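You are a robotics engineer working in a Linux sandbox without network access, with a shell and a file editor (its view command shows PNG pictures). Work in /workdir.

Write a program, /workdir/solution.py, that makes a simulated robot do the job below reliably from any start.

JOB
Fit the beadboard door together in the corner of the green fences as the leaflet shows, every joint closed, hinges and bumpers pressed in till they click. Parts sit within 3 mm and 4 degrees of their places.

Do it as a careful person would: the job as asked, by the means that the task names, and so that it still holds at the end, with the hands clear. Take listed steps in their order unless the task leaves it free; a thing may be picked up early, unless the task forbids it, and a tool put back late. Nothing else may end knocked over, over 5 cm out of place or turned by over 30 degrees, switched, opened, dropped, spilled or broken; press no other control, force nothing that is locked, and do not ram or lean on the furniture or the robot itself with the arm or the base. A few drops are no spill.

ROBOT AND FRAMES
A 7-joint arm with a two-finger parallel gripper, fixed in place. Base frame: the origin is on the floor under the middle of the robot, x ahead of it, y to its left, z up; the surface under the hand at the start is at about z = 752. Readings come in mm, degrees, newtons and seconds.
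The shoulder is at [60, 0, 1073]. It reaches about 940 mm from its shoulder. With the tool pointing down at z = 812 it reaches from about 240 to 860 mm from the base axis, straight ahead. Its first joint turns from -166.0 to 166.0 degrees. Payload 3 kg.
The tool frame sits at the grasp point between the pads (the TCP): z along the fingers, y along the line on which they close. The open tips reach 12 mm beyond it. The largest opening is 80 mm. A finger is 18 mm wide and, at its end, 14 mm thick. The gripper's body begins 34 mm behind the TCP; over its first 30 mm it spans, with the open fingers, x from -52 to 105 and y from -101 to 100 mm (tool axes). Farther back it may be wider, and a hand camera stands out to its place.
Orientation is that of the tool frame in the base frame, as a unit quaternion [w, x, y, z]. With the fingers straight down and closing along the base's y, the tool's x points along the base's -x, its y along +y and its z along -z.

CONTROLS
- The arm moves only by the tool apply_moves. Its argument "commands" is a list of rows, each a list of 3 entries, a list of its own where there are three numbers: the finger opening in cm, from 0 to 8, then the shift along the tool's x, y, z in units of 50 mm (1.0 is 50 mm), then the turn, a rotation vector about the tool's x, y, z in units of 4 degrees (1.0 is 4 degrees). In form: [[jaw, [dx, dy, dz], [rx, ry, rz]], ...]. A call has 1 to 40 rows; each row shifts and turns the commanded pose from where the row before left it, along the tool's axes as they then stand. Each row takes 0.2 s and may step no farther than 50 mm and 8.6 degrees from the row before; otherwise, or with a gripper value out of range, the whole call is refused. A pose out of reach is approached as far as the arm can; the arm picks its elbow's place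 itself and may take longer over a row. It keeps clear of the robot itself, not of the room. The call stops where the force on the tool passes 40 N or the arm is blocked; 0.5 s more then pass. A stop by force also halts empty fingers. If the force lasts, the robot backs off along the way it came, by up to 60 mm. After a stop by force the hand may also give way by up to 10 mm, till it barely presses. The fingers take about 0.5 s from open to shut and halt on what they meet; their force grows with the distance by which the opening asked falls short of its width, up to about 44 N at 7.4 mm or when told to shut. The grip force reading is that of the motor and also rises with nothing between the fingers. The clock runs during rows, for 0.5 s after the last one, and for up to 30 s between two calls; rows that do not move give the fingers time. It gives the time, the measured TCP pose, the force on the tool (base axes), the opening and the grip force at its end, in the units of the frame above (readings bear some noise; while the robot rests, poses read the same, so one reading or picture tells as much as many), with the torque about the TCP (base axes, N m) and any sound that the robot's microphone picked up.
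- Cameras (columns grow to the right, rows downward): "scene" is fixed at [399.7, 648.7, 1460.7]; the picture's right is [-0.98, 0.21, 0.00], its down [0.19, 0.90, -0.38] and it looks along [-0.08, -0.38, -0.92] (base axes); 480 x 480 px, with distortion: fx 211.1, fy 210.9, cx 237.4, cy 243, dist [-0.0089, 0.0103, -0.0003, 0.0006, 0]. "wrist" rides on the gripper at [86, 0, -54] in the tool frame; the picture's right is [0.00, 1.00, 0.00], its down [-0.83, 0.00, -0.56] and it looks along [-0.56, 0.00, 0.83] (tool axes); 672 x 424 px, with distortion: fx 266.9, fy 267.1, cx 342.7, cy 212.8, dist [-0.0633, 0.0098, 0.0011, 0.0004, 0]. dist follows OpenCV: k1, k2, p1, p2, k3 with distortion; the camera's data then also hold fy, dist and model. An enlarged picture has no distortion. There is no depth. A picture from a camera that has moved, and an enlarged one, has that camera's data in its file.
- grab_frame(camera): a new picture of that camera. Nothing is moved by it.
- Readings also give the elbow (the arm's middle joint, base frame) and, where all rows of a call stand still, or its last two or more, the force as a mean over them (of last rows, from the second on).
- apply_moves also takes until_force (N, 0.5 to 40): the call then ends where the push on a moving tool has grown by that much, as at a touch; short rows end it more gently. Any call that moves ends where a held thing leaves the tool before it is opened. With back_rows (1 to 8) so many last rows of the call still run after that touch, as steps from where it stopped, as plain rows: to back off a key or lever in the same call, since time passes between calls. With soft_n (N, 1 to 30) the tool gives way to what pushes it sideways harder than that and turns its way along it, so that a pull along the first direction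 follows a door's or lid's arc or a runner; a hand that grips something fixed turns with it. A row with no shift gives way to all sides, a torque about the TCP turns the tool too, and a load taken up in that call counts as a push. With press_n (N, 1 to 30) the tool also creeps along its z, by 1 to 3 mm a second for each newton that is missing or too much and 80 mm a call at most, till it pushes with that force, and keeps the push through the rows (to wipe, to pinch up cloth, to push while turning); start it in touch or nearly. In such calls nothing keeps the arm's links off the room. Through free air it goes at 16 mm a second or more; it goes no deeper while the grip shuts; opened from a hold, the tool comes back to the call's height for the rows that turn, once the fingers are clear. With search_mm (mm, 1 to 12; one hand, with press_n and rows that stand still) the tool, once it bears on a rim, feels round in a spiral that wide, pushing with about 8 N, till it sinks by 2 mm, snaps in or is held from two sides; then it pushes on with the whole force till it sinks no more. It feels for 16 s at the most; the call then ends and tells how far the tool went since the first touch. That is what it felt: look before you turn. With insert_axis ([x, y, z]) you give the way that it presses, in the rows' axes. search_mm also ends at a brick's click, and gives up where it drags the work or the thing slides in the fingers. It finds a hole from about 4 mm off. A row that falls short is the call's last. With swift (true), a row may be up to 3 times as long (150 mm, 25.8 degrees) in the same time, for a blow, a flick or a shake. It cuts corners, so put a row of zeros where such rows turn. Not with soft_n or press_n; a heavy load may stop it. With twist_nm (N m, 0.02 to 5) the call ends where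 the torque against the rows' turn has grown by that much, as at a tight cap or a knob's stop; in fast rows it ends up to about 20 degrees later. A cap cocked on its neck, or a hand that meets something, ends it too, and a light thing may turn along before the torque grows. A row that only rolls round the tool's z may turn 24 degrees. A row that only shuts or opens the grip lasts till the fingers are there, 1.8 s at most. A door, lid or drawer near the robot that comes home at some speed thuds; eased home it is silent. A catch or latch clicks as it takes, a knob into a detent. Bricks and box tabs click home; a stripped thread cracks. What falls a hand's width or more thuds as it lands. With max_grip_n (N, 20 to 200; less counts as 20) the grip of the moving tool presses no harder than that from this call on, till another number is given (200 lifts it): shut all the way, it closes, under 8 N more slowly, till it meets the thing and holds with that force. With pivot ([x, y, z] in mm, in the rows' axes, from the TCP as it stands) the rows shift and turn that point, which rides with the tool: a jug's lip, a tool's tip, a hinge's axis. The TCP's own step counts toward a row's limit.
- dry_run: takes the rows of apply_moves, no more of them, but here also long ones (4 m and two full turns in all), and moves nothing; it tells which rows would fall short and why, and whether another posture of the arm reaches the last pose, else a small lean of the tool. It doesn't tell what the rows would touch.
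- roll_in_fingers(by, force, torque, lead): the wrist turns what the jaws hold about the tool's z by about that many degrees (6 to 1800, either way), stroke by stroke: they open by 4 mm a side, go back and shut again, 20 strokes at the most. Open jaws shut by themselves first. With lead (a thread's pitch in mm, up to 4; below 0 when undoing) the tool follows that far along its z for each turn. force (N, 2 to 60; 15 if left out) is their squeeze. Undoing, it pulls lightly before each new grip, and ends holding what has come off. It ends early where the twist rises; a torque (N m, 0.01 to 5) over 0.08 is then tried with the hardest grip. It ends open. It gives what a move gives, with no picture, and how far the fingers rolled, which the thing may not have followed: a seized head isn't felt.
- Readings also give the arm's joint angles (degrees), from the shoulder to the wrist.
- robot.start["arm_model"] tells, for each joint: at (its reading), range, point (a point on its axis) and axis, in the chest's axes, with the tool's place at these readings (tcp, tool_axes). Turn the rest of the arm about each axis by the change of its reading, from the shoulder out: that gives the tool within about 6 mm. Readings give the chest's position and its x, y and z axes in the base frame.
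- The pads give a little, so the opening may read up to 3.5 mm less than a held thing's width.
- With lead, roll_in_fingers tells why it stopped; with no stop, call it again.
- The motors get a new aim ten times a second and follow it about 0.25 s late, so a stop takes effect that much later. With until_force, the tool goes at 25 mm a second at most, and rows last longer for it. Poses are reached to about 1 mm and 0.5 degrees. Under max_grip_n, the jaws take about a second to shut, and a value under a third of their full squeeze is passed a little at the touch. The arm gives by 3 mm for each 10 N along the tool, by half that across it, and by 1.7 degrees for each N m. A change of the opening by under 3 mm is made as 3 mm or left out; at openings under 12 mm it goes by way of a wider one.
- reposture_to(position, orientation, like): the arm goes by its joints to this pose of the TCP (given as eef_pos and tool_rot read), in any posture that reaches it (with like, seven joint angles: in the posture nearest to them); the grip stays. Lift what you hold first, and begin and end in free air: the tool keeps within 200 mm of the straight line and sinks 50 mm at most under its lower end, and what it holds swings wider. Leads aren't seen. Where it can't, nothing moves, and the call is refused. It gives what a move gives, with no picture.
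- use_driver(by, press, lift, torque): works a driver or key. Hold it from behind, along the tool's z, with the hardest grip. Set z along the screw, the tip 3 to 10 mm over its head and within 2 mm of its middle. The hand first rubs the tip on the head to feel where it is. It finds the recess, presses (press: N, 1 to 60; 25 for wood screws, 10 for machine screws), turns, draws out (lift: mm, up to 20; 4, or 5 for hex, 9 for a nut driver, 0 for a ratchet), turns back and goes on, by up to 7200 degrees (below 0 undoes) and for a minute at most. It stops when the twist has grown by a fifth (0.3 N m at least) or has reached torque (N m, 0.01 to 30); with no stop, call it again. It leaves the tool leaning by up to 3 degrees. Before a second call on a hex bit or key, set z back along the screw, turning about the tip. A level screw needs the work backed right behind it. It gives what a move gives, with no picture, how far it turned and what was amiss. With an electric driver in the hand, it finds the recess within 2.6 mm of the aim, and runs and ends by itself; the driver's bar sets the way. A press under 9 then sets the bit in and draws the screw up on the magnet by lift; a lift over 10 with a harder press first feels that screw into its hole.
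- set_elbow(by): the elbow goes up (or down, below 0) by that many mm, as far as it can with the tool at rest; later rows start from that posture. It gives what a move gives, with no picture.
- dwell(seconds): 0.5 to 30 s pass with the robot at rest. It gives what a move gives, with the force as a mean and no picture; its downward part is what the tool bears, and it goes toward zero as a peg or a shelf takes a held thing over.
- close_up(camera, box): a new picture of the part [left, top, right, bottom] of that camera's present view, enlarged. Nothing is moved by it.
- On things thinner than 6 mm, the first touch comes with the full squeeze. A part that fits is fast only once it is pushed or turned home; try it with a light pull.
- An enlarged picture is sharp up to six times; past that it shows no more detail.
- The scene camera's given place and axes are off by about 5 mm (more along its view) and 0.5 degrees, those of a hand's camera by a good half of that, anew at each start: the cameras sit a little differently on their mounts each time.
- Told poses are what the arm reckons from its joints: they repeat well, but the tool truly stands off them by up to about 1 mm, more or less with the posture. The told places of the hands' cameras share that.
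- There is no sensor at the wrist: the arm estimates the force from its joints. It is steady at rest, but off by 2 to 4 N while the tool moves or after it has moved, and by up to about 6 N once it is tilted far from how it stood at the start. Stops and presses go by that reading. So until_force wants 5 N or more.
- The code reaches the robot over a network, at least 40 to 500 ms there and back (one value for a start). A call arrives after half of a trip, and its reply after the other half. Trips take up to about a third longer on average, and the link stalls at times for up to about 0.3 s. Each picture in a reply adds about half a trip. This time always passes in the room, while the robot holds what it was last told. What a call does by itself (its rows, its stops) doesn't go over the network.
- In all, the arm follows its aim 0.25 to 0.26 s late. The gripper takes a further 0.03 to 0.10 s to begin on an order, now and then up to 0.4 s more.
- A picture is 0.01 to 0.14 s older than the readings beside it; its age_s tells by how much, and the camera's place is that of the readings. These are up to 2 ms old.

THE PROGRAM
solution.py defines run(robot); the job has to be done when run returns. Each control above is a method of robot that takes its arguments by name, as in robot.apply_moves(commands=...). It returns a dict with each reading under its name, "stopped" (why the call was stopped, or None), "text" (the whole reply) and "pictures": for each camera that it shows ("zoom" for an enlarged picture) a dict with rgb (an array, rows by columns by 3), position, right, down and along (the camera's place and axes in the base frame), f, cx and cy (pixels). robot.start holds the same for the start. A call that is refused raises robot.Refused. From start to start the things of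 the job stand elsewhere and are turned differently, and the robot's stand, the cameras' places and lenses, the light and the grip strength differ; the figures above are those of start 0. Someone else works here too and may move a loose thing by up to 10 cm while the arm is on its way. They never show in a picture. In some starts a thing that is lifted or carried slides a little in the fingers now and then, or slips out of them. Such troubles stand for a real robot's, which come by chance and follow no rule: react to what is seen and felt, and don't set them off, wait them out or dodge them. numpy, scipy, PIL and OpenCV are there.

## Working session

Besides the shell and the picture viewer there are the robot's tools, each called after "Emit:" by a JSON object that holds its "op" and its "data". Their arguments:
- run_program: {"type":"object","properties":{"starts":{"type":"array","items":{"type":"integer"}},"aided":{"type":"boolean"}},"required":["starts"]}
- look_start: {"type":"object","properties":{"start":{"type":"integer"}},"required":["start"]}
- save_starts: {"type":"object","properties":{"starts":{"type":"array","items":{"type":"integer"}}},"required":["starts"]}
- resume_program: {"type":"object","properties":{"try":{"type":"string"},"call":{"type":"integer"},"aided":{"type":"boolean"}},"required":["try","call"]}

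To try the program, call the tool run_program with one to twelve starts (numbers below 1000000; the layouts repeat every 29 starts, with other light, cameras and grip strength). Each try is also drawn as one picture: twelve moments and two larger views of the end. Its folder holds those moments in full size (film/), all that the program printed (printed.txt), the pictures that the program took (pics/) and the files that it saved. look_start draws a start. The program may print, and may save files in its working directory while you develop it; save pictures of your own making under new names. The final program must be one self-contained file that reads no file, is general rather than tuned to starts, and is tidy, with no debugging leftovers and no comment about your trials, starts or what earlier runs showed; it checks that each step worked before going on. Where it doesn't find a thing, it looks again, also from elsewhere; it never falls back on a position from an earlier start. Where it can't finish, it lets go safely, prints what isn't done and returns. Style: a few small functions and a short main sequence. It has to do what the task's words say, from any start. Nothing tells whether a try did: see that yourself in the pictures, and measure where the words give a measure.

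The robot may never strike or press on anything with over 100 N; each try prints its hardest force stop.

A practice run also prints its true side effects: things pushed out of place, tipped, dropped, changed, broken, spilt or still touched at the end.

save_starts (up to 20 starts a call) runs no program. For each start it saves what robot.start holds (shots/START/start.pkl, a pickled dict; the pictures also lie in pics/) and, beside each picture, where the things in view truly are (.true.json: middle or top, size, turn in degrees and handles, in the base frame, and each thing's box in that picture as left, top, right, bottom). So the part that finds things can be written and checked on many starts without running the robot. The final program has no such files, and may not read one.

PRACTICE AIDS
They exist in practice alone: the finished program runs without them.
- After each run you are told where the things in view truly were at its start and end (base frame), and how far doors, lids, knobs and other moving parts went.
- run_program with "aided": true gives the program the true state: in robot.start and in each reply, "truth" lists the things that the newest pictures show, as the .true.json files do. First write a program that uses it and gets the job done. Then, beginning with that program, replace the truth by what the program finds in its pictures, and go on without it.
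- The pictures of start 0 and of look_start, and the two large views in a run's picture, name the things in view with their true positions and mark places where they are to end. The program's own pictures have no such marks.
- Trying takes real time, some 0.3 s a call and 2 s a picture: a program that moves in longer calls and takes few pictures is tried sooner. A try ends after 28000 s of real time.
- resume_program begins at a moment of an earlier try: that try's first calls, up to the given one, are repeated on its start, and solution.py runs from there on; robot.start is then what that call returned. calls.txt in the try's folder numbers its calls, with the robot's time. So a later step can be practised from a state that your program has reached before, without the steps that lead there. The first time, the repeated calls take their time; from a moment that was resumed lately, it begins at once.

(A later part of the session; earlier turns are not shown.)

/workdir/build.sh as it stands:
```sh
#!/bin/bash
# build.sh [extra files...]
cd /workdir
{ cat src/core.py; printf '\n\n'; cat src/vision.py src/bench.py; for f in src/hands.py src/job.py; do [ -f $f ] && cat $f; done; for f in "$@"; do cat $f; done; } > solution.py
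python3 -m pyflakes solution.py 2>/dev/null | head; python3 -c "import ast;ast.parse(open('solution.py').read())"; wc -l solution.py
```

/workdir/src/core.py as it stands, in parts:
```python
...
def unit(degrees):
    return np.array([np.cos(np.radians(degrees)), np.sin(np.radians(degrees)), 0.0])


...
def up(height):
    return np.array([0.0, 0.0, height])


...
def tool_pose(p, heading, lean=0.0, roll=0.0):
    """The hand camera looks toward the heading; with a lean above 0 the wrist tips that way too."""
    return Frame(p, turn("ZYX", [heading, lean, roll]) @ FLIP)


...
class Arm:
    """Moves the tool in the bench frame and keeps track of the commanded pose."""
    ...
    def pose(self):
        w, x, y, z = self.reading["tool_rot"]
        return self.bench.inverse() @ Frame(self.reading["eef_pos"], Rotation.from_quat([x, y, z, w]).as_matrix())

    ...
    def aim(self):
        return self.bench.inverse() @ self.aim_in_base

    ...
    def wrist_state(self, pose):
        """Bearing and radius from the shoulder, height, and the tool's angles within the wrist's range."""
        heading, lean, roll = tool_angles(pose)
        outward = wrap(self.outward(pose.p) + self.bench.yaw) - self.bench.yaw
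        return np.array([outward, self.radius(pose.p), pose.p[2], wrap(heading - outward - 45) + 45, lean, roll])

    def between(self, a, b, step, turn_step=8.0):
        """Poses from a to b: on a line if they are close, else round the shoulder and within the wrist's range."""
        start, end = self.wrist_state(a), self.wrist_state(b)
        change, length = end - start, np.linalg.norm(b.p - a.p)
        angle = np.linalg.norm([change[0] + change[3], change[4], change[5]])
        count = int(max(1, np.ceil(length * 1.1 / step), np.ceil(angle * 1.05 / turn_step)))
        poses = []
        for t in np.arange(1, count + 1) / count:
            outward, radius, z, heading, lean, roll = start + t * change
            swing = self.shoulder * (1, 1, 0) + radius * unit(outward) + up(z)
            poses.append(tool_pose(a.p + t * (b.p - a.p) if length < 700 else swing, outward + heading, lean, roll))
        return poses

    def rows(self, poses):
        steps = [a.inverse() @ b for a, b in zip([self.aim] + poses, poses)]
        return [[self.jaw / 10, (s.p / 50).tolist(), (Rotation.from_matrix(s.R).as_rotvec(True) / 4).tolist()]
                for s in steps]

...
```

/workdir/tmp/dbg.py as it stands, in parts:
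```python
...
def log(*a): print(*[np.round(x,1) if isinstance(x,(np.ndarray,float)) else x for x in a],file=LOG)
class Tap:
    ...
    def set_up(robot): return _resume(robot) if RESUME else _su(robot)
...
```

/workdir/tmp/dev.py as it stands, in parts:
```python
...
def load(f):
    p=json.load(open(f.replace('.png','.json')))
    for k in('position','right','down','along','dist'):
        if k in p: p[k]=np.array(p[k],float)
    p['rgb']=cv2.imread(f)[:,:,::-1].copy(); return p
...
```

```bash
cd /workdir && cat src/hands.py src/job.py
```

```text
# ---------------------------------------------------------------- taking, dragging, putting down and pushing

# Where a shape can be held: the place, the heading there, the width, how far the jaws may be askew, and a cost.
Handle = collections.namedtuple("Handle", "place way width twists rolls cost")
Grasp = collections.namedtuple("Grasp", "cost pose held opening width")
STRAIGHT, SKEW, ANY, TILT = (0,), (0, -20, 20), (0, -20, 20, -40, 40), (0, -10, 10)
STILE_HANDLES = [Handle((0, y, 0), 90, 54, STRAIGHT, TILT, abs(y) / 3) for y in (0, -20, 20, -40, 40)]
HANDLES = {
    HINGE_STILE: STILE_HANDLES,
    CLOSING_STILE: STILE_HANDLES,
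    RAIL: [Handle((0, y, 0), 90, 54, STRAIGHT, TILT, abs(y) / 4) for y in (0, -20, 20, -40, 40, -60, 60)],
    SLAT: [Handle((0, y, 0), 90, 42.4, STRAIGHT, STRAIGHT, abs(y) / 5) for y in (0, -20, 20, -40, 40, -60, 60)],
    HINGE: [Handle((x, 0, 0), 0, 17.6, SKEW, TILT, x / 2 - 6) for x in (12, 22, 32)]
           + [Handle((-27, 0, 13), 0, 62, STRAIGHT, TILT, 25)]
           + [Handle((-29, y, 15), 90, 13, SKEW, TILT, 30) for y in (-27, 27)],
    BUMPER: [Handle((x, 0, 0), 0, 12, ANY, STRAIGHT, abs(x)) for x in (0, -6, 6)]
            + [Handle((-3, y, 0), 90, 15, ANY, STRAIGHT, 12 + abs(y)) for y in (0, -6, 6)],
}
HOVER, DRAG_OPENING = 26.0, 14


def with_tips_at(pose, height, opening):
    """The pose, raised or lowered till the fingers' lowest corner is at this height."""
    return pose.shifted(up(height - pose(fingers(round(opening)).corners)[:, 2].min()))


@functools.lru_cache(None)
def grasps_of(shape, tips):
    """Every way of holding the shape with the fingertips that high above its underside, the plainest first."""
    leans = (0, -10, 10, -20, 20) if shape.size > 60 else (0, -15, 15, -25, 25, 35, 45)
    grasps = []
    for handle, side, lean in itertools.product(HANDLES[shape], (0, 180), leans):
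        place = Frame.flat(*handle.place, handle.way + side)
        square = place @ with_tips_at(tool_pose((0, 0, 0), 0, lean), tips, OPEN)
        for twist, roll, spare in itertools.product(handle.twists, handle.rolls if tips < 5 else STRAIGHT, (14, 7)):
            opening = min(OPEN, round(handle.width + spare + 0.35 * abs(twist)))
            pose = place @ with_tips_at(tool_pose((0, 0, 0), twist, lean, roll), 1.2 if roll else tips, opening)
            cost = handle.cost + (abs(lean) + abs(twist) + 14 - spare) / 2 + 2 * abs(roll)
            grasps.append(Grasp(cost, pose, Thing(shape, square.inverse()), opening, handle.width))
    return sorted(grasps, key=lambda grasp: grasp.cost)


def free_grasps(bench, thing, frame, tips, targets):
    """(grasp, target) where the hand has reach and room both with the thing at that frame and at the target."""
    for grasp in grasps_of(thing.shape, tips):
        pose = frame @ grasp.pose
        if (bench.fits(pose, grasp.opening, 0.9, thing)
                and all(part.clearance(thing.moved(frame)) > 0.5 for part in bench.moving_parts(pose, grasp.opening))):
            for target in targets:
                if bench.fits(target @ grasp.held.frame.inverse(), grasp.width + 6, 0.3, thing):
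                    yield grasp, target


def dragging_poses(bench, thing):
    """Hand poses with the fingertips on top of the thing, the plainest first."""
    for handle, inward in itertools.product(HANDLES[thing.shape], (0, 10)):
        outward = bench.arm.outward(thing.frame.p)
        spot = thing.frame(handle.place) - inward * unit(outward)
        column = spot + np.outer(np.arange(0, 45, 0.5), up(1))
        solid = column[thing.gap(column) < 0]
        for heading, lean in ((90, 0), (0, 0), (0, -20), (180, 20), (180, 35), (180, 45)) if len(solid) else ():
            yield with_tips_at(tool_pose(spot, outward + heading, lean), solid[-1, 2], DRAG_OPENING)


def plan_drag(bench, thing, tips, targets):
    """The hand's pose and the shortest shift that brings the thing to where it is easy to take."""
    poses = [pose for pose in dragging_poses(bench, thing) if bench.fits(pose, DRAG_OPENING, 2, thing)]
    ways = list(bench.arm.outward(thing.frame.p) + 180 + np.array(sorted(range(-160, 181, 20), key=abs)))
    for length, way in itertools.product(range(30, 280, 15), list(ways)):
        shift = length * unit(way)
        slid = thing.moved(thing.frame.shifted(shift + up(3)))
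        if way not in ways:
            continue
        if bench.room([slid], thing) < 1.5 or not inside(*slid.corners.T[:2], [TABLE]).all():
            ways.remove(way)
            continue
        ends = [next(free_grasps(bench, thing, thing.frame.shifted(share * shift), tips, targets), None) for share in (1, 0.6)]
        for pose in poses if all(ends) and ends[0][0].cost < 12 else ():
            if all(bench.fits(pose.shifted(share * shift), DRAG_OPENING, 2, thing) for share in (0.25, 0.5, 0.75, 1)):
                return pose, shift
    return None


def drag(bench, thing, pose, shift):
    arm = bench.arm
    arm.jaw = DRAG_OPENING
    if not bench.travel(pose.shifted(up(HOVER))) or not bench.still_there(thing):
        return
    if not arm.move(pose.shifted(up(3)), until_force=7, step=5):
        arm.move(pose.shifted(up(-3)), until_force=6, step=1)
        pressed = arm.pose.shifted(up(-1.8))
        arm.move(pressed, pressed.shifted(shift), step=5, rest=2)
    arm.rise(HOVER)
    bench.scan(thing.frame.p + shift)


def grip(bench, thing, grasp, feel=0.0):
    """Goes down round the thing from the hovering place and shuts the fingers on it.

    With a length to feel, the fingers go that much deeper, to find the surface that it lies on."""
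    arm, pose = bench.arm, thing.frame @ grasp.pose
    arm.move(pose.shifted(up(HOVER - 3)))
    touched = arm.move(pose.shifted(up(4)), until_force=8, step=4) or arm.move(pose.shifted(up(-feel)), until_force=6, step=1.2)
    if arm.pose.p[2] < pose.p[2] + 2.5:
        if touched:
            arm.move(arm.pose.shifted(up(0.7)))
        arm.move(jaw=0, rest=5)
        if abs(arm.width - grasp.width) < 5:
            bench.loose.remove(thing)
            bench.held = grasp.held
            return True
        arm.move(jaw=grasp.opening, rest=3)
    arm.rise(HOVER)
    return False


def take(bench, shape, tips, targets):
    """Picks up the handiest loose thing of this shape, and returns the target that the grasp suits."""
    arm, misses = bench.arm, 0
    for _ in range(10):
        things = bench.find(shape)
        things = [thing for thing in things if thing.frame.p[2] > 5] or things
        plans = sorted(((*plan, thing) for thing in things
                        for plan in itertools.islice(free_grasps(bench, thing, thing.frame, tips, targets), misses + 1)),
                       key=lambda plan: plan[0].cost)
        if len(plans) <= misses:
            thing, move = next(((thing, move) for thing in things for move in [plan_drag(bench, thing, tips, targets)] if move), (None, None))
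            if not move:
                break
            drag(bench, thing, *move)
            misses = 0
            continue
        grasp, target, thing = plans[misses]
        pose = thing.frame @ grasp.pose
        arm.jaw = grasp.opening
        if not bench.travel(pose.shifted(up(HOVER)), then=[pose]):
            misses += 1
        elif bench.still_there(thing):
            if grip(bench, thing, grasp):
                return target
            misses += 1
            bench.scan(thing.frame.p)
    raise Trouble(f"the {shape.name} could not be picked up")


def let_go(bench, spare=6):
    """Opens the fingers, rises, and returns the thing where it was left."""
    arm, held = bench.arm, bench.held
    thing, bench.held = held.moved(arm.pose @ held.frame), None
    arm.move(arm.pose.shifted(up(0.8)))
    arm.move(jaw=arm.width + spare, rest=3)
    arm.rise(HOVER)
    return thing


def carry(bench, pose):
    """Brings what is held to that pose of the hand. If it falls on the way, looks for it there."""
    if bench.travel(pose) and bench.arm.width > 5:
        return True
    if bench.arm.width > 5:
        raise Trouble(f"there is no way to carry the {bench.held.shape.name}")
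    bench.held = None
    bench.scan(bench.arm.pose.at(0).p)
    return False


def bring(bench, shape, tips, targets):
    """Lays a loose thing of this shape at one of the targets, and returns it as it is seen there."""
    arm = bench.arm
    for _ in range(6):
        target = take(bench, shape, tips, targets)
        pose = target @ bench.held.frame.inverse()
        if carry(bench, pose.shifted(up(HOVER))):
            if not arm.move(pose.shifted(up(5)), until_force=7, step=4):
                arm.move(pose.shifted(up(-3)), until_force=6, step=1.5)
            thing = let_go(bench).moved(target)
            bench.loose.append(thing)
            if bench.still_there(thing, 8, 0.45):
                return thing
    raise Trouble(f"the {shape.name} could not be laid down")


def push(bench, thing, slot, heading, opening, force, tips):
    """Slides the thing along the heading till it is home, and returns by how much it stopped short."""
    arm, way = bench.arm, unit(heading)
    rear, home = ((frame(thing.shape.corners) @ way).min() for frame in (thing.frame, slot))
    beside = thing.frame.at(tips + TIP).p
    end = tool_pose(beside + (home - FINGER_HALF - beside @ way) * way, heading)
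    start = end.shifted((min(rear - home, 0) - 7) * way)
    arm.jaw = opening
    if not bench.travel(start.shifted(up(HOVER))) or arm.move(start, until_force=8, step=5):
        arm.rise(HOVER)
        return None
    if not arm.move(end.shifted(-3 * way), until_force=force, step=4):
        arm.move(end.shifted((4 + 0.6 * force) * way), until_force=force, step=1.5)
    short = (end.p - arm.pose.p) @ way
    back = end.shifted(-(short + 4) * way)
    arm.move(back, back, back.shifted(up(HOVER)))
    thing.frame = thing.frame.shifted((home - rear) * way)
    return short


# ---------------------------------------------------------------- the boards

# A board is laid down at an offset from its slot and then pushed: (heading, opening, force, fingertip height).
Board = collections.namedtuple("Board", "name shape slot offset tips pushes")
BOARDS = [
    Board("hinge stile", HINGE_STILE, Frame.flat(27, -130, BOARD_Z, 0), (3, -14, 0), 10.5, [(90, 20, 12, 15), (180, 80, 12, 21)]),
    Board("first rail", RAIL, Frame.flat(140, -27, BOARD_Z, -90), (22, -3, 0), 10.5, [(90, 80, 10, 21), (180, 10, 25, 15)]),
    *[Board(f"slat {k + 1}", SLAT, Frame.flat(75.7 + 42.6 * k, -130, STRIP_Z, 0), (20, -20, 0), 2.5, [(180, 80, 8, 21), (90, 0, 20, 15)])
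      for k in range(4)],
    Board("second rail", RAIL, Frame.flat(140, -233, BOARD_Z, 90), (22, -29, 0), 4.0, [(180, 10, 20, 15), (90, 80, 25, 15)]),
    Board("closing stile", CLOSING_STILE, Frame.flat(253, -130, BOARD_Z, 180), (30, -14, 0), 4.0, [(90, 10, 10, 15), (180, 80, 30, 15)]),
]


def measure(bench, things):
    """Renews the places of built things from above."""
    bench.go_over(np.mean([thing.frame.p for thing in things], axis=0), 260)
    sight = bench.look()
    for thing in things:
        seen = sight.fit(thing.shape, thing.frame, 5)
        thing.frame, thing.score = seen.frame, seen.score


def is_home(thing, slot):
    return (thing.score > 0.5 and np.linalg.norm(thing.frame.p - slot.p) < 2.5
            and abs(wrap(thing.frame.yaw - slot.yaw, thing.shape.period)) < 2)


def fit_board(bench, board):
    drop = board.slot.shifted(board.offset)
    thing = bring(bench, board.shape, board.tips, [drop.nudged(0, up(yaw)) for yaw in range(0, 360, board.shape.period)])
    bench.loose.remove(thing)
    bench.built.append(thing)
    for extra in (0, 5, 8):
        for heading, opening, force, tips in board.pushes:
            push(bench, thing, board.slot, heading, opening, force + extra, tips)
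        thing.frame = board.slot
        measure(bench, [thing])
        if is_home(thing, board.slot):
            return thing
    raise Trouble(f"the {board.name} does not go home")


# ---------------------------------------------------------------- the hinges and bumpers

# A fitting is laid on the door first, and taken again there in a slanted grip that lets it be turned upright.
Fitting = collections.namedtuple("Fitting", "shape upright lying stage tips hold opening width feel entry")
HINGES = Fitting(HINGE, UPRIGHT_HINGE, HINGE_LYING, Frame.flat(175, -130, DOOR_Z, 0), 2.0,
                 tool_pose((20, 0, 15.6), 0, 48), 34, 17.6, 4.0, 11.5)
BUMPERS = Fitting(BUMPER, UPRIGHT_BUMPER, BUMPER_LYING, Frame.flat(262, -130, DOOR_Z, 0), 1.2,
                  tool_pose((7.95, 0, 14.2), 0, 62), 26, 11.5, 4.0, 7.8)
TAPS = [np.zeros(3)] + [radius * unit(way) for radius, step in ((1.2, 60), (2.3, 30)) for way in range(0, 360, step)]


def hold_upright(bench, fitting):
    """Ends with a fitting in the slanted grip."""
    grasp = Grasp(0, fitting.hold, Thing(fitting.upright, fitting.hold.inverse() @ fitting.lying), fitting.opening, fitting.width)
    for _ in range(6):
        thing = bring(bench, fitting.shape, fitting.tips, [fitting.stage.nudged(0, up(yaw)) for yaw in (0, -12, 12)])
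        pose = thing.frame @ grasp.pose
        bench.arm.jaw = grasp.opening
        if (abs(thing.frame.yaw) < 25 and bench.fits(pose, grasp.opening, 0.1, thing) and bench.travel(pose.shifted(up(HOVER)))
                and bench.still_there(thing) and grip(bench, thing, grasp, fitting.feel)):
            return
    raise Trouble(f"the {fitting.shape.name} could not be turned upright")


def line_up(bench, fitting, stile, hole):
    """Looks at the fitting over its hole, and returns the hand's pose that would seat it."""
    arm = bench.arm
    thing = bench.held.moved(arm.pose @ bench.held.frame)
    bench.look()
    sight = bench.look(Thing(Shape("", [np.vstack([thing.corners, (stile.frame @ hole)(fitting.upright.corners)])]), Frame()))
    seen = sight.fit(thing.shape, thing.frame, 2, ALL_WAYS)
    door = sight.fit(stile.shape, stile.frame, 2)
    return stile.frame @ hole @ bench.held.frame.inverse()


def enter(arm, seated, entry):
    """Taps round till the fitting sinks into its hole."""
    for shift in TAPS:
        aim = seated.shifted(shift)
        arm.move(aim.shifted(up(entry + 2.5)), rest=1)
        arm.move(aim.shifted(up(entry - 7)), until_force=6, step=1)
        if arm.pose.p[2] < seated.p[2] + entry - 3:
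            return True
        arm.rise(3)
    return False


def press(arm, seated):
    """Presses down till the fitting clicks."""
    arm.heard = ""
    for force in (30, 38):
        arm.move(arm.aim.at(seated.p[2] - 14), until_force=force, step=1.5)
        if "snap" in arm.heard:
            break
        arm.move(arm.pose.shifted(up(1)), rest=2)
    arm.move(arm.pose.shifted(up(0.5)), rest=1)
    return "snap" in arm.heard


def fit_fitting(bench, fitting, stile, hole):
    arm = bench.arm
    measure(bench, [stile])
    hold_upright(bench, fitting)
    carry(bench, (stile.frame @ hole @ bench.held.frame.inverse()).shifted(up(fitting.entry + 13)))
    seated = line_up(bench, fitting, stile, hole)
    if not enter(arm, seated, fitting.entry):
        raise Trouble(f"the {fitting.shape.name} does not enter its hole")
    if fitting is HINGES:
        clicked = press(arm, seated)
        thing = let_go(bench, 12)
    else:
        thing = let_go(bench, 12)
        top = tool_pose((stile.frame @ hole).p + up(4.8 + TIP), 135)
        arm.jaw = 0
        bench.travel(top.shifted(up(HOVER)))
        arm.move(top.shifted(up(8)))
        clicked = press(arm, top)
        arm.rise(HOVER)
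    bench.built.append(thing.moved(stile.frame @ hole))
    return clicked


def set_up(robot):
    arm = Arm(robot)
    find_jig(arm)
    bench = Workbench(arm, measure_jig(arm))
    bench.find_leaflet()
    bench.survey()
    return bench


def run(robot):
    bench = set_up(robot)
    for board in BOARDS[len(bench.built):]:
        fit_board(bench, board)
    holes = [(HINGES, bench.built[0], Frame((x, y, 19))) for x, y in CUPS]
    holes += [(BUMPERS, bench.built[7], Frame.flat(x, y, 22.7, yaw)) for (x, y), yaw in zip(BUMPER_HOLES, (180, 90))]
    for fitting, stile, hole in holes[len(bench.built) - 8:]:
        fit_fitting(bench, fitting, stile, hole)
```

```bash
cd /workdir && cat tmp/dbg.py && cat tmp/lg.sh tmp/odd.sh tmp/ov.py && ls runs | tail -20 && cat tmp/t8.py
```

```text
# ---- debug
import pickle, time, traceback
LOG=open('log.txt','w',buffering=1)
def log(*a): print(*[np.round(x,1) if isinstance(x,(np.ndarray,float)) else x for x in a],file=LOG)
class Tap:
    def __init__(s,r): s.r=r; s.start=r.start; s.Refused=r.Refused; s.truth={}; s.last=None; s.n=0
    def __getattr__(s,k):
        def f(**kw):
            r=getattr(s.r,k)(**kw); s.n+=1
            if 'truth' in r and k in('grab_frame','close_up'):
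                s.now=r['truth']
                for t in r['truth']: s.truth[(t['name'],tuple(t['centre']))]=t
            if k in('grab_frame','close_up'): s.last=r['pictures']
            return r
        return f
def st(arm,tag):
    r=arm.reading
    log(tag,'n',arm.robot.n,'t',r['time_s'],'p',arm.pose.p,'a',tool_angles(arm.pose),'F',arm.force,'w',arm.width)
_mv=Arm.move
def _move(self,*g,**k):
    s=_mv(self,*g,**k)
    if s and 'as much as was asked' not in s: st(self,'!!STOP '+s[:150]); log('   joints',self.reading['joint angles'],'goal',g[-1].p if g else None)
    snd=[l for l in self.reading['text'].split('\n') if 'heard' in l]
    if snd: log('   SOUND',snd)
    return s
Arm.move=_move
def fs(f): return '(%.1f %.1f %.1f y%.1f)'%(*f.p,f.yaw)
def true_near(arm,t):
    T=getattr(arm.robot,'now',None)
    if not T: return ''
    k=t.shape.name.split()[-1]; c=[(arm.bench.inverse()(x['centre']),wrap(x['yaw']-arm.bench.yaw),x['tilt']) for x in T if x['name'].endswith(k)]
    if not c: return 'T?'
    p,y,tl=min(c,key=lambda c:np.linalg.norm(c[0]-t.frame.p)); return 'T(%.1f %.1f %.1f y%.0f t%.0f)'%(*p,y,tl)
def wrapf(owner,name,pre=None,post=None):
    f=owner[name] if isinstance(owner,dict) else getattr(owner,name)
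    def g(*a,**k):
        if pre: pre(*a,**k)
        r=f(*a,**k)
        if post: post(r,*a,**k)
        return r
    if isinstance(owner,dict): owner[name]=g
    else: setattr(owner,name,g)
G=globals(); FITS=[]; NS=[0]
def snap(sight,things,tag):
    v=sight.view; im=v.rgb.astype(np.uint8).copy()
    for t in things:
        P,_,_=t.shape.outline(t.frame,v.camera.p)
        for u in v.project(P):
            if 0<=u[0]<im.shape[1]-1 and 0<=u[1]<im.shape[0]-1: im[int(u[1]+.5),int(u[0]+.5)]=(0,255,255)
    NS[0]+=1; cv2.imwrite('ov_%03d_%s.jpg'%(NS[0],tag.replace(' ','_')),im[:,:,::-1],[1,92])
def _pf(r,s,*a,**k): FITS.append((s,r)); del FITS[:-30]
wrapf(Sight,'fit',post=_pf)
_sc=Workbench.scan
def _scan(b,m,*a,**k):
    if getattr(b,'_st',None):
        s,r=FITS[-1]; log('  NOT there',r.shape.name,'score %.2f'%r.score,fs(r.frame),'was',b._st,true_near(b.arm,r)); snap(s,[r],'gone'); b._st=None
    _sc(b,m,*a,**k)
    if getattr(b,'_surveyed',0): log('  scan',m,[(t.shape.name,round(float(t.score),2),fs(t.frame)) for t in b.loose if np.abs(t.frame.p-m)[:2].max()<150])
Workbench.scan=_scan
def _ps(r,b,*a): b._surveyed=1; log('survey n',b.arm.robot.n,'; '.join('%s %.2f %s'%(t.shape.name[:9],t.score,t.frame.p[:2].round()) for t in b.loose+b.fixed[1:]))
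wrapf(Workbench,'survey',post=_ps)
def _s0(b,t,*a,**k): b._st=fs(t.frame)
def _s1(r,b,t,*a,**k):
    if r: s,f=FITS[-1]; log('  there',t.shape.name,'%.2f'%f.score,b._st,'->',fs(t.frame),true_near(b.arm,t)); snap(s,[f],t.shape.name)
    b._st=None
wrapf(Workbench,'still_there',_s0,_s1)
wrapf(Workbench,'travel',post=lambda r,b,g,*a,**k: r or log('  travel FAILED',g.p,tool_angles(g),'from',b.arm.aim.p))
def _cf(r,arm,*g):
    if not r: log('   dry_run no',g[-1].p,tool_angles(g[-1]),len(g))
wrapf(Arm,'can_follow',post=_cf)
def state(b,tag):
    T=lambda L:[(t.shape.name,t.frame.p,t.frame.R,t.score) for t in L]
    pickle.dump(dict(bench=(b.arm.bench.p,b.arm.bench.R),mount=(b.arm.mount.p,b.arm.mount.R),white=b.white,fixed=T(b.fixed),loose=T(b.loose),built=T(b.built)),open('state_%d.pkl'%b.arm.robot.n,'wb'))
    log('==',tag,'n',b.arm.robot.n,'t',b.arm.reading['time_s'])
if 'push' in G:
    wrapf(G,'push',post=lambda r,b,t,s,h,*a: log('  push',h,'short',r))
    wrapf(G,'grip',post=lambda r,b,t,g,*a: log('  grip',r,'cost %d'%g.cost,tool_angles(t.frame@g.pose).round(),'w',b.arm.width))
    wrapf(G,'drag',pre=lambda b,t,p,s: log('  drag',t.shape.name,fs(t.frame),tool_angles(p).round(),s))
    wrapf(G,'let_go',pre=lambda b,*a,**k: log('  let go',fs(b.arm.pose@b.held.frame),'w',b.arm.width))
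    wrapf(G,'measure',post=lambda r,b,T: [log('  measured',t.shape.name,'%.2f'%t.score,fs(t.frame),true_near(b.arm,t)) for t in T])
    wrapf(G,'fit_board',pre=lambda b,bd,*a: state(b,bd.name))
    wrapf(G,'fit_fitting',pre=lambda b,f,*a: state(b,f.shape.name),post=lambda r,*a: log('  clicked',r))
    def _lu(r,b,f,stile,hole):
        (s,h),(_,d)=FITS[-2:]; nom=b.arm.pose@b.held.frame; snap(s,[h,d],'lineup')
        e=nom.inverse()@h.frame
        log('  line up: held %.2f'%h.score,(h.frame.p-nom.p),Rotation.from_matrix(h.frame.R@nom.R.T).as_rotvec(True),'door %.2f'%d.score,(d.frame@hole).p-(stile.frame@hole).p,'w',b.arm.width,tool_angles(b.arm.pose))
        pickle.dump(dict(pic=list(b.arm.robot.last.values())[0],pose=(b.arm.pose.p,b.arm.pose.R),width=b.arm.width,held=(nom.p,nom.R),stile=(stile.frame.p,stile.frame.R),hole=(hole.p,hole.R),kind=f.shape.name),open('lineup_%d.pkl'%b.arm.robot.n,'wb'))
    wrapf(G,'line_up',post=_lu)
    def _en(arm,seated,entry):
        rise=Arm.rise; T=[]
        Arm.rise=lambda a,h: (T.append(round(float(a.pose.p[2]-seated.p[2]),1)),rise(a,h))
        r=_enter(arm,seated,entry); Arm.rise=rise
        log('  enter',r,T,'at',arm.pose.p-seated.p,'F',arm.force); return r
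    _enter=enter; enter=_en
    wrapf(G,'press',post=lambda r,arm,s: log('  press',r,arm.pose.p-s.p))
    RESUME=None
    def _resume(robot):
        D=pickle.load(open('/workdir/runs/%s/state_%d.pkl'%RESUME,'rb')); arm=Arm(robot); arm.bench=Frame(*D['bench']); arm.mount=Frame(*D['mount']); robot.n=RESUME[1]
        b=Workbench(arm,D['white']); S={s.name:s for s in LOOSE_SHAPES+(TENT,JIG)}; b._surveyed=1
        T=lambda L,S:[Thing(S[n],Frame(p,R),s) for n,p,R,s in L]
        b.fixed,b.loose,b.built=T(D['fixed'],S),T(D['loose'],S),T(D['built'],{**S,'hinge':UPRIGHT_HINGE,'bumper':UPRIGHT_BUMPER})
        return b
    _su=set_up
    def set_up(robot): return _resume(robot) if RESUME else _su(robot)
    _run=run
    def run(robot):
        try: _run(Tap(robot))
        except Exception: log(traceback.format_exc()[-500:]); print(traceback.format_exc()[-100:])
        log('cpu',time.process_time())
#!/bin/bash
d=${1:-$(ls -dt /workdir/runs/*/ | head -1)}
sed -e 's/the force on the tool changed by as much as was asked; the commanded pose now lies on the row.s line, as far along as the tool got/F/' -e "s/'stops so far[^']*',\? \?//" -e 's/array//g' -e 's/np.float64//g' -e 's/  */ /g' $d/log.txt | cut -c1-260
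#!/bin/bash
# unusual lines of the logs
for d in /workdir/runs/$1*; do echo "# $(basename $d) clicks $(grep -c 'clicked True' $d/log.txt) $(tail -1 $d/log.txt)"; /workdir/tmp/lg.sh $d | awk '/^==/{h=$0} /STOP|NOT|FAILED|dry_run|False|Trouble|Error|thud|drag|short None|NOTE/{if(h){print h;h=""}; print}' | cut -c1-${2:-170} | uniq | head -${3:-14}; done
import sys; sys.path.insert(0,'/workdir/tmp')
from dev import *
import os
# ov.py dir pattern cols [width]
if os.path.exists('/workdir/tmp/m1.png'): os.remove('/workdir/tmp/m1.png')
fs=[f for p in sys.argv[2].split(',') for d in sorted(glob.glob('/workdir/runs/'+sys.argv[1])) for f in sorted(glob.glob(d+'/'+p))]; c=int(sys.argv[3]); w=int(sys.argv[4]) if len(sys.argv)>4 else 672
ims=[]
for f in fs:
    im=cv2.imread(f)[:,:,::-1]; im=cv2.resize(im,(w,int(w*im.shape[0]/im.shape[1])),interpolation=cv2.INTER_AREA); cv2.putText(im,f.split('runs/')[1][4:40],(3,14),0,.45,(255,255,0)); ims.append(im)
save('/workdir/tmp/m1.png',tile(ims,c)); print(len(ims))
019_start2
019_start21
019_start22
019_start25
019_start27
019_start28
019_start6
019_start7
019_start9
020_start27
021_start27
022_start0
022_start1
022_start10
022_start3
022_start4
022_start5
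022_start6
022_start8
023_start1
exec(open('/workdir/tmp/d2.py').read())
import time
class R: start=dict(tool_rot=[0,0,1,0],eef_pos=[400,0,1000])
STEPS=[(HINGE_STILE,10.5,(30,-144,12,0)),(RAIL,10.5,(156,-32,12,-90))]+[(SLAT,2.5,(95+42.6*k,-146,18.5,0)) for k in range(4)]+[(RAIL,4,(158,-261,12,90)),(CLOSING_STILE,4,(275,-140,12,180))]+[(HINGE,2,(175,-130,31,0))]*2+[(BUMPER,1.2,(262,-130,31,0))]*2
def world(s):
    D=data(s); arm=Arm(R); arm.bench=D['bench']; b=Workbench(arm,D['white'])
    b.loose=[t for t in D['found'] if t.shape is not TENT and (t.score>.65)]; b.fixed+=[t for t in D['found'] if t.shape is TENT]
    return b
if __name__=='__main__':
  for s in map(int,sys.argv[1:]):
    b=world(s); o=[]; t0=time.time()
    for sh,tips,tg in STEPS:
        T=[Frame.flat(*tg[:3],tg[3]+k) for k in range(0,360,sh.period)]
        c=[(next(free_grasps(b,t,t.frame,tips,T),None),t) for t in b.loose if t.shape is sh]
        if not c: o.append('none'); continue
        g,t=min(c,key=lambda c:c[0][0].cost if c[0] else 1e3)
        if not g: o.append('NO %s %s r%d y%d tent%d'%(sh.name,t.frame.p[:2].round(),b.arm.radius(t.frame.p),t.frame.yaw,b.fixed[1].frame.inverse()(t.frame.p)[1]))
        if not g:
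            d=plan_drag(b,t,tips,T); o.append('drag %s %s'%(tool_angles(d[0]).round(),d[1][:2].round()) if d else 'NO DRAG')
        elif g[0].cost>12: o.append('%s c%d w%d %s'%(sh.name,g[0].cost,g[0].width,tool_angles(g[0].pose)[1:].round()))
        b.loose.remove(t)
    print(s,'; '.join(o),round(time.time()-t0))
```

View /workdir/start0/pics/000_scene.png

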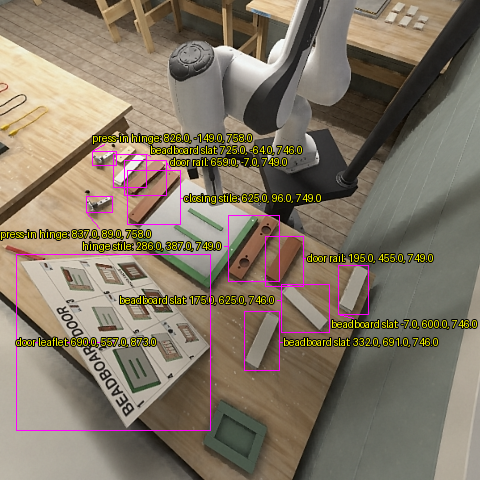

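```bash
cd /workdir && tmp/lg.sh runs/022_start8 | grep -v dry_run | cut -c1-200 | tail -70; echo; cat runs/023_start1/printed.txt | cut -c1-600 | head -20
```

```text
 measured closing stile 0.88 (253.6 -130.2 12.0 y179.9) T(253.9 -129.3 19.7 y-180 t0)
== hinge n 362 t 581.6
 measured hinge stile 0.91 (27.7 -130.3 12.0 y-0.0) T(27.7 -129.6 19.7 y0 t0)
 there hinge 0.73 (681.4 -105.2 0.0 y-25.8) -> (684.9 -104.6 0.0 y-26.0) T(686.7 -104.6 16.7 y-26 t92)
 grip True cost 17 [ -6. -15. -0.] w 17.6
 let go (174.8 -129.8 30.4 y-0.1) w 17.6
 there hinge 0.62 (175.0 -130.0 31.0 y0.0) -> (175.1 -130.7 31.0 y0.9) T(178.3 -130.1 47.7 y1 t92)
 there hinge 0.78 (175.1 -130.7 31.0 y0.9) -> (174.6 -130.0 31.0 y1.0) T(178.3 -130.1 47.7 y1 t92)
 grip True cost 0 [ 1. 48. 0.] w 17.6
 line up: held 0.89 [ 0.8 -0.3 0.6] [ 0. -0.2 -0.3] door 0.73 [-1.1 1.5 -0. ] w 17.6 [180. -44.4 -0. ]
 enter True [] at [-0.4 0.4 5.1] F [ 0. -0.6 -1.3]
 SOUND ['heard: snap']
 press True [-0.4 0. 0.2]
 let go (22.7 -55.2 31.2 y-0.1) w 17.6
 clicked True
== hinge n 400 t 646.1
 measured hinge stile 0.84 (28.4 -131.4 12.0 y0.1) T(28.4 -130.3 19.7 y0 t0)
 there hinge 0.85 (530.3 57.8 0.0 y115.5) -> (530.6 59.3 0.0 y115.7) T(528.7 64.2 16.7 y115 t92)
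 grip True cost 37 [-154. 15. 0.] w 11.7
!!STOP stopped in row 5: the held thing left the tool; the commanded pose is now the measured one n 412 t 663.8 p [430. -8.9 64.3] a [178. 15. -0.] F [ 0.6 0.5 -0.9] w 0.0
 joints [30.2, 52.7, -12.9, 81.6, -5.9, 41.4, -105.8] goal [ 146. -103. 88.4]
 travel FAILED [ 146. -103. 88.4] [90. 15. -0.] from [430. -8.9 64.3]
 scan [430. -8.9 0. ] [('hinge', 0.84, '(460.9 30.8 0.0 y100.5)'), ('slat', 0.71, '(301.7 -75.8 0.0 y-0.2)')]
 there hinge 0.64 (460.9 30.8 0.0 y100.5) -> (461.0 34.8 0.0 y100.7) T(459.5 37.2 16.7 y101 t92)
 grip True cost 7 [101. -15. 0.] w 17.6
 let go (175.7 -129.8 34.1 y0.0) w 17.2
 there hinge 0.62 (175.0 -130.0 31.0 y0.0) -> (174.5 -130.7 31.0 y0.5) T(178.3 -130.1 47.7 y0 t92)
 there hinge 0.77 (174.5 -130.7 31.0 y0.5) -> (174.4 -129.8 31.0 y-0.1) T(178.3 -130.1 47.7 y0 t92)
 grip True cost 0 [-0. 48. -0.] w 17.6
 line up: held 0.91 [ 0.7 -0.6 0.6] [-0.2 -0.1 -0.4] door 0.75 [-1.8 0.7 0. ] w 17.6 [ 1.799e+02 -4.470e+01 -1.000e-01]
 enter True [9.5, 10.9, 11.1] at [-1.4 1.1 5.2] F [ 1.1 0.6 -0.9]
 SOUND ['heard: snap']
 press True [-1.3 0.9 -0.2]
 let go (22.6 -205.5 30.8 y-0.0) w 17.6
 clicked True
== bumper n 461 t 737.5
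 measured closing stile 0.91 (254.2 -130.7 12.0 y179.9) T(253.9 -129.3 19.7 y-180 t0)
 there bumper 0.96 (683.1 -287.0 0.0 y-84.1) -> (684.5 -285.0 0.0 y-84.1) T(684.1 -281.4 4.7 y96 t90)
 grip True cost 0 [96. 0. 0.] w 11.3
 let go (261.7 -130.4 31.2 y0.1) w 11.3
 there bumper 0.98 (262.0 -130.0 31.0 y0.0) -> (260.3 -129.6 31.0 y-0.7) T(256.8 -129.3 35.7 y90 t90)
 there bumper 0.92 (260.3 -129.6 31.0 y-0.7) -> (261.4 -129.7 31.0 y-0.0) T(256.8 -129.3 35.7 y90 t90)
 grip True cost 0 [-0. 62. -0.] w 11.3
 line up: held 0.89 [-2. -0.3 0.1] [-0. -2.6 -0.2] door 0.08 [-2. 1.1 -0. ] w 11.3 [ 1.799e+02 -2.840e+01 -1.000e-01]
 enter True [7.5, 7.4, 7.6] at [-0.5 0.9 2.4] F [ 1. -0.3 1.6]
 let go (266.4 -241.8 37.1 y-0.1) w 11.3
 SOUND ['heard: snap']
 press True [ 0. 0.3 -1.1]
 clicked True
== bumper n 511 t 820.1
 measured closing stile 0.97 (254.9 -130.6 12.0 y-179.8) T(255.4 -129.3 19.7 y-180 t0)
 there bumper 0.96 (444.6 -311.5 0.0 y91.0) -> (445.0 -309.6 0.0 y90.9) T(445.1 -312.8 4.7 y-89 t90)
 grip True cost 0 [91. 0. 0.] w 11.7
!!STOP stopped in row 6: the held thing left the tool; the commanded pose is now the measured one n 523 t 839.5 p [ 375.4 -241.4 42. ] a [55.7 -0.1 -0. ] F [ 0.3 0.1 -1. ] w 0.0
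 joints [48.4, 31.8, -32.2, 131.0, 38.9, 26.5, -26.2] goal [ 262. -130. 70.6]
 travel FAILED [ 262. -130. 70.6] [0. 0. 0.] from [ 375.4 -241.4 42. ]
 scan [ 375.4 -241.4 0. ] [('bumper', 0.96, '(407.9 -273.0 0.0 y69.4)')]
 there bumper 0.97 (407.9 -273.0 0.0 y69.4) -> (408.5 -271.6 0.0 y69.0) T(407.6 -274.0 4.7 y-21 t90)
 grip True cost 0 [69. 0. 0.] w 11.3
 let go (262.9 -130.0 31.3 y0.2) w 11.3
 there bumper 0.99 (262.0 -130.0 31.0 y0.0) -> (263.0 -130.8 31.0 y0.1) T(259.6 -129.3 35.7 y-90 t90)
 there bumper 0.97 (263.0 -130.8 31.0 y0.1) -> (263.8 -129.9 31.0 y0.5) T(259.6 -129.3 35.7 y-90 t90)
 grip True cost 0 [ 1. 62. -0.] w 11.3
 line up: held 0.87 [-0.4 2.1 0.4] [-2.6 -0. -0. ] door 0.45 [0.1 2.1 0. ] w 11.3 [ 89.6 -28.2 0.4]
 enter True [7.0, 7.1, 6.6, 7.0, 7.0, 6.9, 7.0, 7.0, 7.0, 6.5] at [0.1 2.1 2.4] F [0.7 0.4 2.2]
 let go (267.8 -16.5 37.1 y-89.9) w 11.3
 SOUND ['heard: snap']
 press True [ 0.1 0.7 -0.8]
 clicked True
cpu 29.3
```

```bash
cd /workdir && python3 - <<'E'
import pickle,glob
f=sorted(glob.glob('shots/*/start.pkl'))
print(len(f))
d=pickle.load(open(f[0],'rb'))
print(f[0],d.keys())
import pprint
pprint.pprint(d['arm_model'],width=200)
for g in f[:8]:
    d=pickle.load(open(g,'rb')); print(g,d['joint angles'],d['eef_pos'],d['chest position'],d['chest axes'], d['arm_model']['joints'][1]['point'] if 'joints' in d['arm_model'] else '')
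E
tmp/lg.sh runs/022_start10 | grep -E "line up|enter|press|clicked" | cut -c1-200
```

```text
29
shots/0/start.pkl dict_keys(['stopped', 'text', 'time_s', 'eef_pos', 'tool_rot', 'contact_force', 'ft_torque', 'gripper_width', 'grip_force', 'joint angles', 'elbow', 'chest position', 'chest axes', 'pictures', 'arm_model'])
{'at': [39.35, -13.42, 0.23, 145.35, 0.05, 48.06, 39.49],
 'axis': [[0.0, 0.0, 1.0], [-0.6341, 0.7733, 0.0], [-0.1795, -0.1472, 0.9727], [-0.6371, 0.7707, -0.0009], [0.5738, 0.4736, -0.6682], [-0.6367, 0.7711, -0.0003], [0.0003, -0.0001, -1.0]],
 'point': [[60.0, 0.0, 0.0], [60.0, 0.0, 0.0], [3.3, -46.5, 307.4], [65.1, 4.6, 326.5], [327.9, 221.6, 131.3], [327.9, 221.6, 131.3], [395.8, 277.7, 24.3]],
 'range': [[-164.0, 164.0], [-99.0, 99.0], [-164.0, 164.0], [6.0, 174.0], [-164.0, 164.0], [-33.0, 179.0], [-209.0, 119.0]],
 'slides': [False, False, False, False, False, False, False],
 'tcp': [395.8, 277.6, -75.7],
 'tool_axes': [[-1.0, -0.0009, -0.0003], [-0.0009, 1.0, -0.0001], [0.0003, -0.0001, -1.0]]}
shots/0/start.pkl [39.4, -13.4, 0.2, 145.3, 0.1, 48.1, 39.5] [395.6, 277.8, 997.3] [-0.0, -0.2, 1072.8] [[1.0, 0.0004, 0.0], [-0.0004, 1.0, 0.0], [0.0, 0.0, 1.0]] 
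shots/1/start.pkl [7.7, -41.3, -5.3, 153.8, -3.8, 67.4, 5.2] [388.2, 10.7, 1086.1] [-0.1, 0.1, 1072.9] [[1.0, 0.0004, 0.0], [-0.0004, 1.0, 0.0], [0.0, 0.0, 1.0]] 
shots/10/start.pkl [-3.1, -26.8, -1.5, 147.9, -0.8, 58.9, -4.1] [449.5, -32.2, 1057.5] [0.1, 0.1, 1072.9] [[1.0, 0.0004, 0.0], [-0.0004, 1.0, 0.0], [0.0, 0.0, 1.0]] 
shots/11/start.pkl [4.5, -19.8, 0.3, 142.1, 0.1, 57.7, 4.8] [485.6, 36.2, 1055.6] [0.0, -0.1, 1073.0] [[1.0, 0.0, 0.0], [0.0, 1.0, 0.0], [0.0, 0.0, 1.0]] 
shots/12/start.pkl [56.1, -9.9, 0.5, 131.0, 0.1, 59.0, 56.7] [327.9, 405.8, 1063.7] [-0.1, -0.0, 1073.0] [[1.0, 0.0, 0.0], [0.0, 1.0, 0.0], [0.0, 0.0, 1.0]] 
shots/13/start.pkl [30.0, -14.4, 0.4, 145.6, 0.1, 48.8, 30.4] [432.6, 219.5, 1001.4] [-0.0, 0.2, 1073.0] [[1.0, 0.0, 0.0], [0.0, 1.0, 0.0], [0.0, 0.0, 1.0]] 
shots/14/start.pkl [16.6, -19.5, 0.4, 142.4, 0.1, 57.1, 16.8] [468.9, 124.7, 1051.8] [-0.1, -0.1, 1073.0] [[1.0, 0.0, 0.0], [0.0, 1.0, 0.0], [0.0, 0.0, 1.0]] 
shots/15/start.pkl [34.5, -12.2, 0.5, 138.9, 0.2, 53.2, 34.9] [435.9, 263.7, 1028.9] [-0.0, -0.1, 1072.9] [[1.0, 0.0, 0.0], [0.0, 1.0, 0.0], [0.0, 0.0, 1.0]] 
 line up: held 0.88 [-0.4 0.5 0.1] [0.1 0.4 0.4] door 0.73 [-1. 0.3 -0. ] w 17.7 [-1.797e+02 -4.450e+01 -1.000e-01]
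 enter True [] at [ 0.4 -0.4 4.6] F [-0.5 -1.6 1.2]
 press True [-0.1 -0.7 0.4]
 clicked True
```

```bash
cd /workdir && python3 - <<'E'
import re
s=open('src/core.py').read()
old=s[s.index("    def between(self"):s.index("    def rows(self")]
new='''    def between(self, a, b, step, turn_step=8.0):
        """Poses from a to b: on a line if they are close, else round the shoulder and within the wrist's range."""
        start, end = self.wrist_state(a), self.wrist_state(b)
        change, length = end - start, np.linalg.norm(b.p - a.p)
        swings = abs(change[0]) > 100
        if swings:
            length = np.linalg.norm([np.radians(change[0]) * max(start[1], end[1]), change[1], change[2]])
        angle = np.hypot(abs(change[0] + change[3]) + abs(change[5]), change[4])
        count = int(max(1, np.ceil(length / step), np.ceil(angle / turn_step)))
        poses = []
        for t in np.arange(1, count + 1) / count:
            outward, radius, z, heading, lean, roll = start + t * change
            swing = self.shoulder * (1, 1, 0) + radius * unit(outward) + up(z)
            poses.append(tool_pose(swing if swings else a.p + t * (b.p - a.p), outward + heading, lean, roll))
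        return poses

'''
s=s.replace(old,new)
open('src/core.py','w').write(s)
E
cat > tmp/x1.py <<'E'

_m2=Arm.move
def _mj(self,*g,**k):
    s=_m2(self,*g,**k)
    j=np.array(self.reading['joint angles']); t=self.reading['time_s']
    if abs(j[2])>8:
        try:
            r=self.robot.set_elbow(by=200); self.reading=r
            log('J',j.round(),'->',np.array(r['joint angles']).round(),round(r['time_s']-t,1),self.pose.p-self.aim.p,r['stopped'])
        except self.robot.Refused as e: log('J',j.round(),'refused',str(e)[:200])
    else: log('J',j.round())
    return s
Arm.move=_mj
def run(robot):
    b=set_up(Tap(robot))
E
./build.sh tmp/dbg.py tmp/x1.py
```

```text
1296 solution.py
```

Emit:
{"op": "run_program", "data": {"starts": [1,6], "aided": true}}

```text
start 1: the program ran to its end; ended at 129 s after 104 calls; force stops 0; side effects: none; picture: runs/024_start1/film.png
truly, at the start (base frame, mm): hinge stile middle [200.0, 544.0, 749.0], turned -41.0 degrees; closing stile middle [552.0, 192.0, 749.0], turned 136.0 degrees; door rail middle [114.0, 576.0, 749.0], turned -45.0 degrees; door rail middle [796.0, 308.0, 749.0], turned 30.0 degrees; beadboard slat middle [37.0, 655.0, 746.0], turned -43.0 degrees; beadboard slat middle [576.0, 92.0, 746.0], turned -51.0 degrees; beadboard slat middle [323.0, 805.0, 746.0], turned 62.0 degrees; beadboard slat middle [-91.0, 687.0, 746.0], turned 104.0 degrees; press-in hinge middle [765.0, 44.0, 758.0], turned 157.0 degrees; press-in hinge middle [722.0, -74.0, 758.0], turned -104.0 degrees; door bumper middle [525.0, 242.0, 746.0], turned -134.0 degrees; door bumper middle [752.0, 184.0, 746.0], turned -112.0 degrees; bumper holder middle [635.0, -41.0, 748.0], turned 45.0 degrees
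truly, at the end (base frame, mm): hinge stile middle [200.0, 544.0, 749.0], turned -41.0 degrees; closing stile middle [552.0, 192.0, 749.0], turned 136.0 degrees; door rail middle [114.0, 576.0, 749.0], turned -45.0 degrees; door rail middle [796.0, 308.0, 749.0], turned 30.0 degrees; beadboard slat middle [37.0, 655.0, 746.0], turned -43.0 degrees; beadboard slat middle [576.0, 92.0, 746.0], turned -51.0 degrees; beadboard slat middle [323.0, 805.0, 746.0], turned 62.0 degrees; beadboard slat middle [-91.0, 687.0, 746.0], turned 104.0 degrees; press-in hinge middle [765.0, 44.0, 758.0], turned 157.0 degrees; press-in hinge middle [722.0, -74.0, 758.0], turned -104.0 degrees; door bumper middle [525.0, 242.0, 746.0], turned -134.0 degrees; door bumper middle [752.0, 184.0, 746.0], turned -112.0 degrees; bumper holder middle [635.0, -41.0, 748.0], turned 45.0 degrees; carpenter pencil middle [1000.0, 348.0, 744.0], turned -30.0 degrees

start 6: the program ran to its end; ended at 124 s after 101 calls; force stops 0; side effects: none; picture: runs/024_start6/film.png
truly, at the start (base frame, mm): hinge stile middle [202.0, 595.0, 749.0], turned -38.0 degrees; closing stile middle [659.0, 350.0, 749.0], turned -43.0 degrees; door rail middle [440.0, 621.0, 749.0], turned -139.0 degrees; door rail middle [483.0, 156.0, 749.0], turned 127.0 degrees; beadboard slat middle [35.0, 610.0, 746.0], turned 141.0 degrees; beadboard slat middle [586.0, 61.0, 746.0], turned -65.0 degrees; beadboard slat middle [152.0, 825.0, 746.0], turned -79.0 degrees; beadboard slat middle [-58.0, 709.0, 746.0], turned 122.0 degrees; press-in hinge middle [745.0, -19.0, 758.0], turned -85.0 degrees; press-in hinge middle [818.0, 167.0, 758.0], turned 143.0 degrees; door bumper middle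 [730.0, 165.0, 746.0], turned -44.0 degrees; door bumper middle [738.0, 117.0, 746.0], turned -55.0 degrees
truly, at the end (base frame, mm): hinge stile middle [202.0, 595.0, 749.0], turned -38.0 degrees; closing stile middle [659.0, 350.0, 749.0], turned -43.0 degrees; door rail middle [440.0, 621.0, 749.0], turned -139.0 degrees; door rail middle [483.0, 156.0, 749.0], turned 127.0 degrees; beadboard slat middle [35.0, 610.0, 746.0], turned 141.0 degrees; beadboard slat middle [586.0, 61.0, 746.0], turned -65.0 degrees; beadboard slat middle [152.0, 825.0, 746.0], turned -79.0 degrees; beadboard slat middle [-58.0, 709.0, 746.0], turned 122.0 degrees; press-in hinge middle [745.0, -19.0, 758.0], turned -85.0 degrees; press-in hinge middle [818.0, 167.0, 758.0], turned 143.0 degrees; door bumper middle [730.0, 165.0, 746.0], turned -44.0 degrees; door bumper middle [738.0, 117.0, 746.0], turned -55.0 degrees; bumper holder middle [635.0, -41.0, 748.0], turned 45.0 degrees; carpenter pencil middle [1000.0, 348.0, 744.0], turned -30.0 degrees
```

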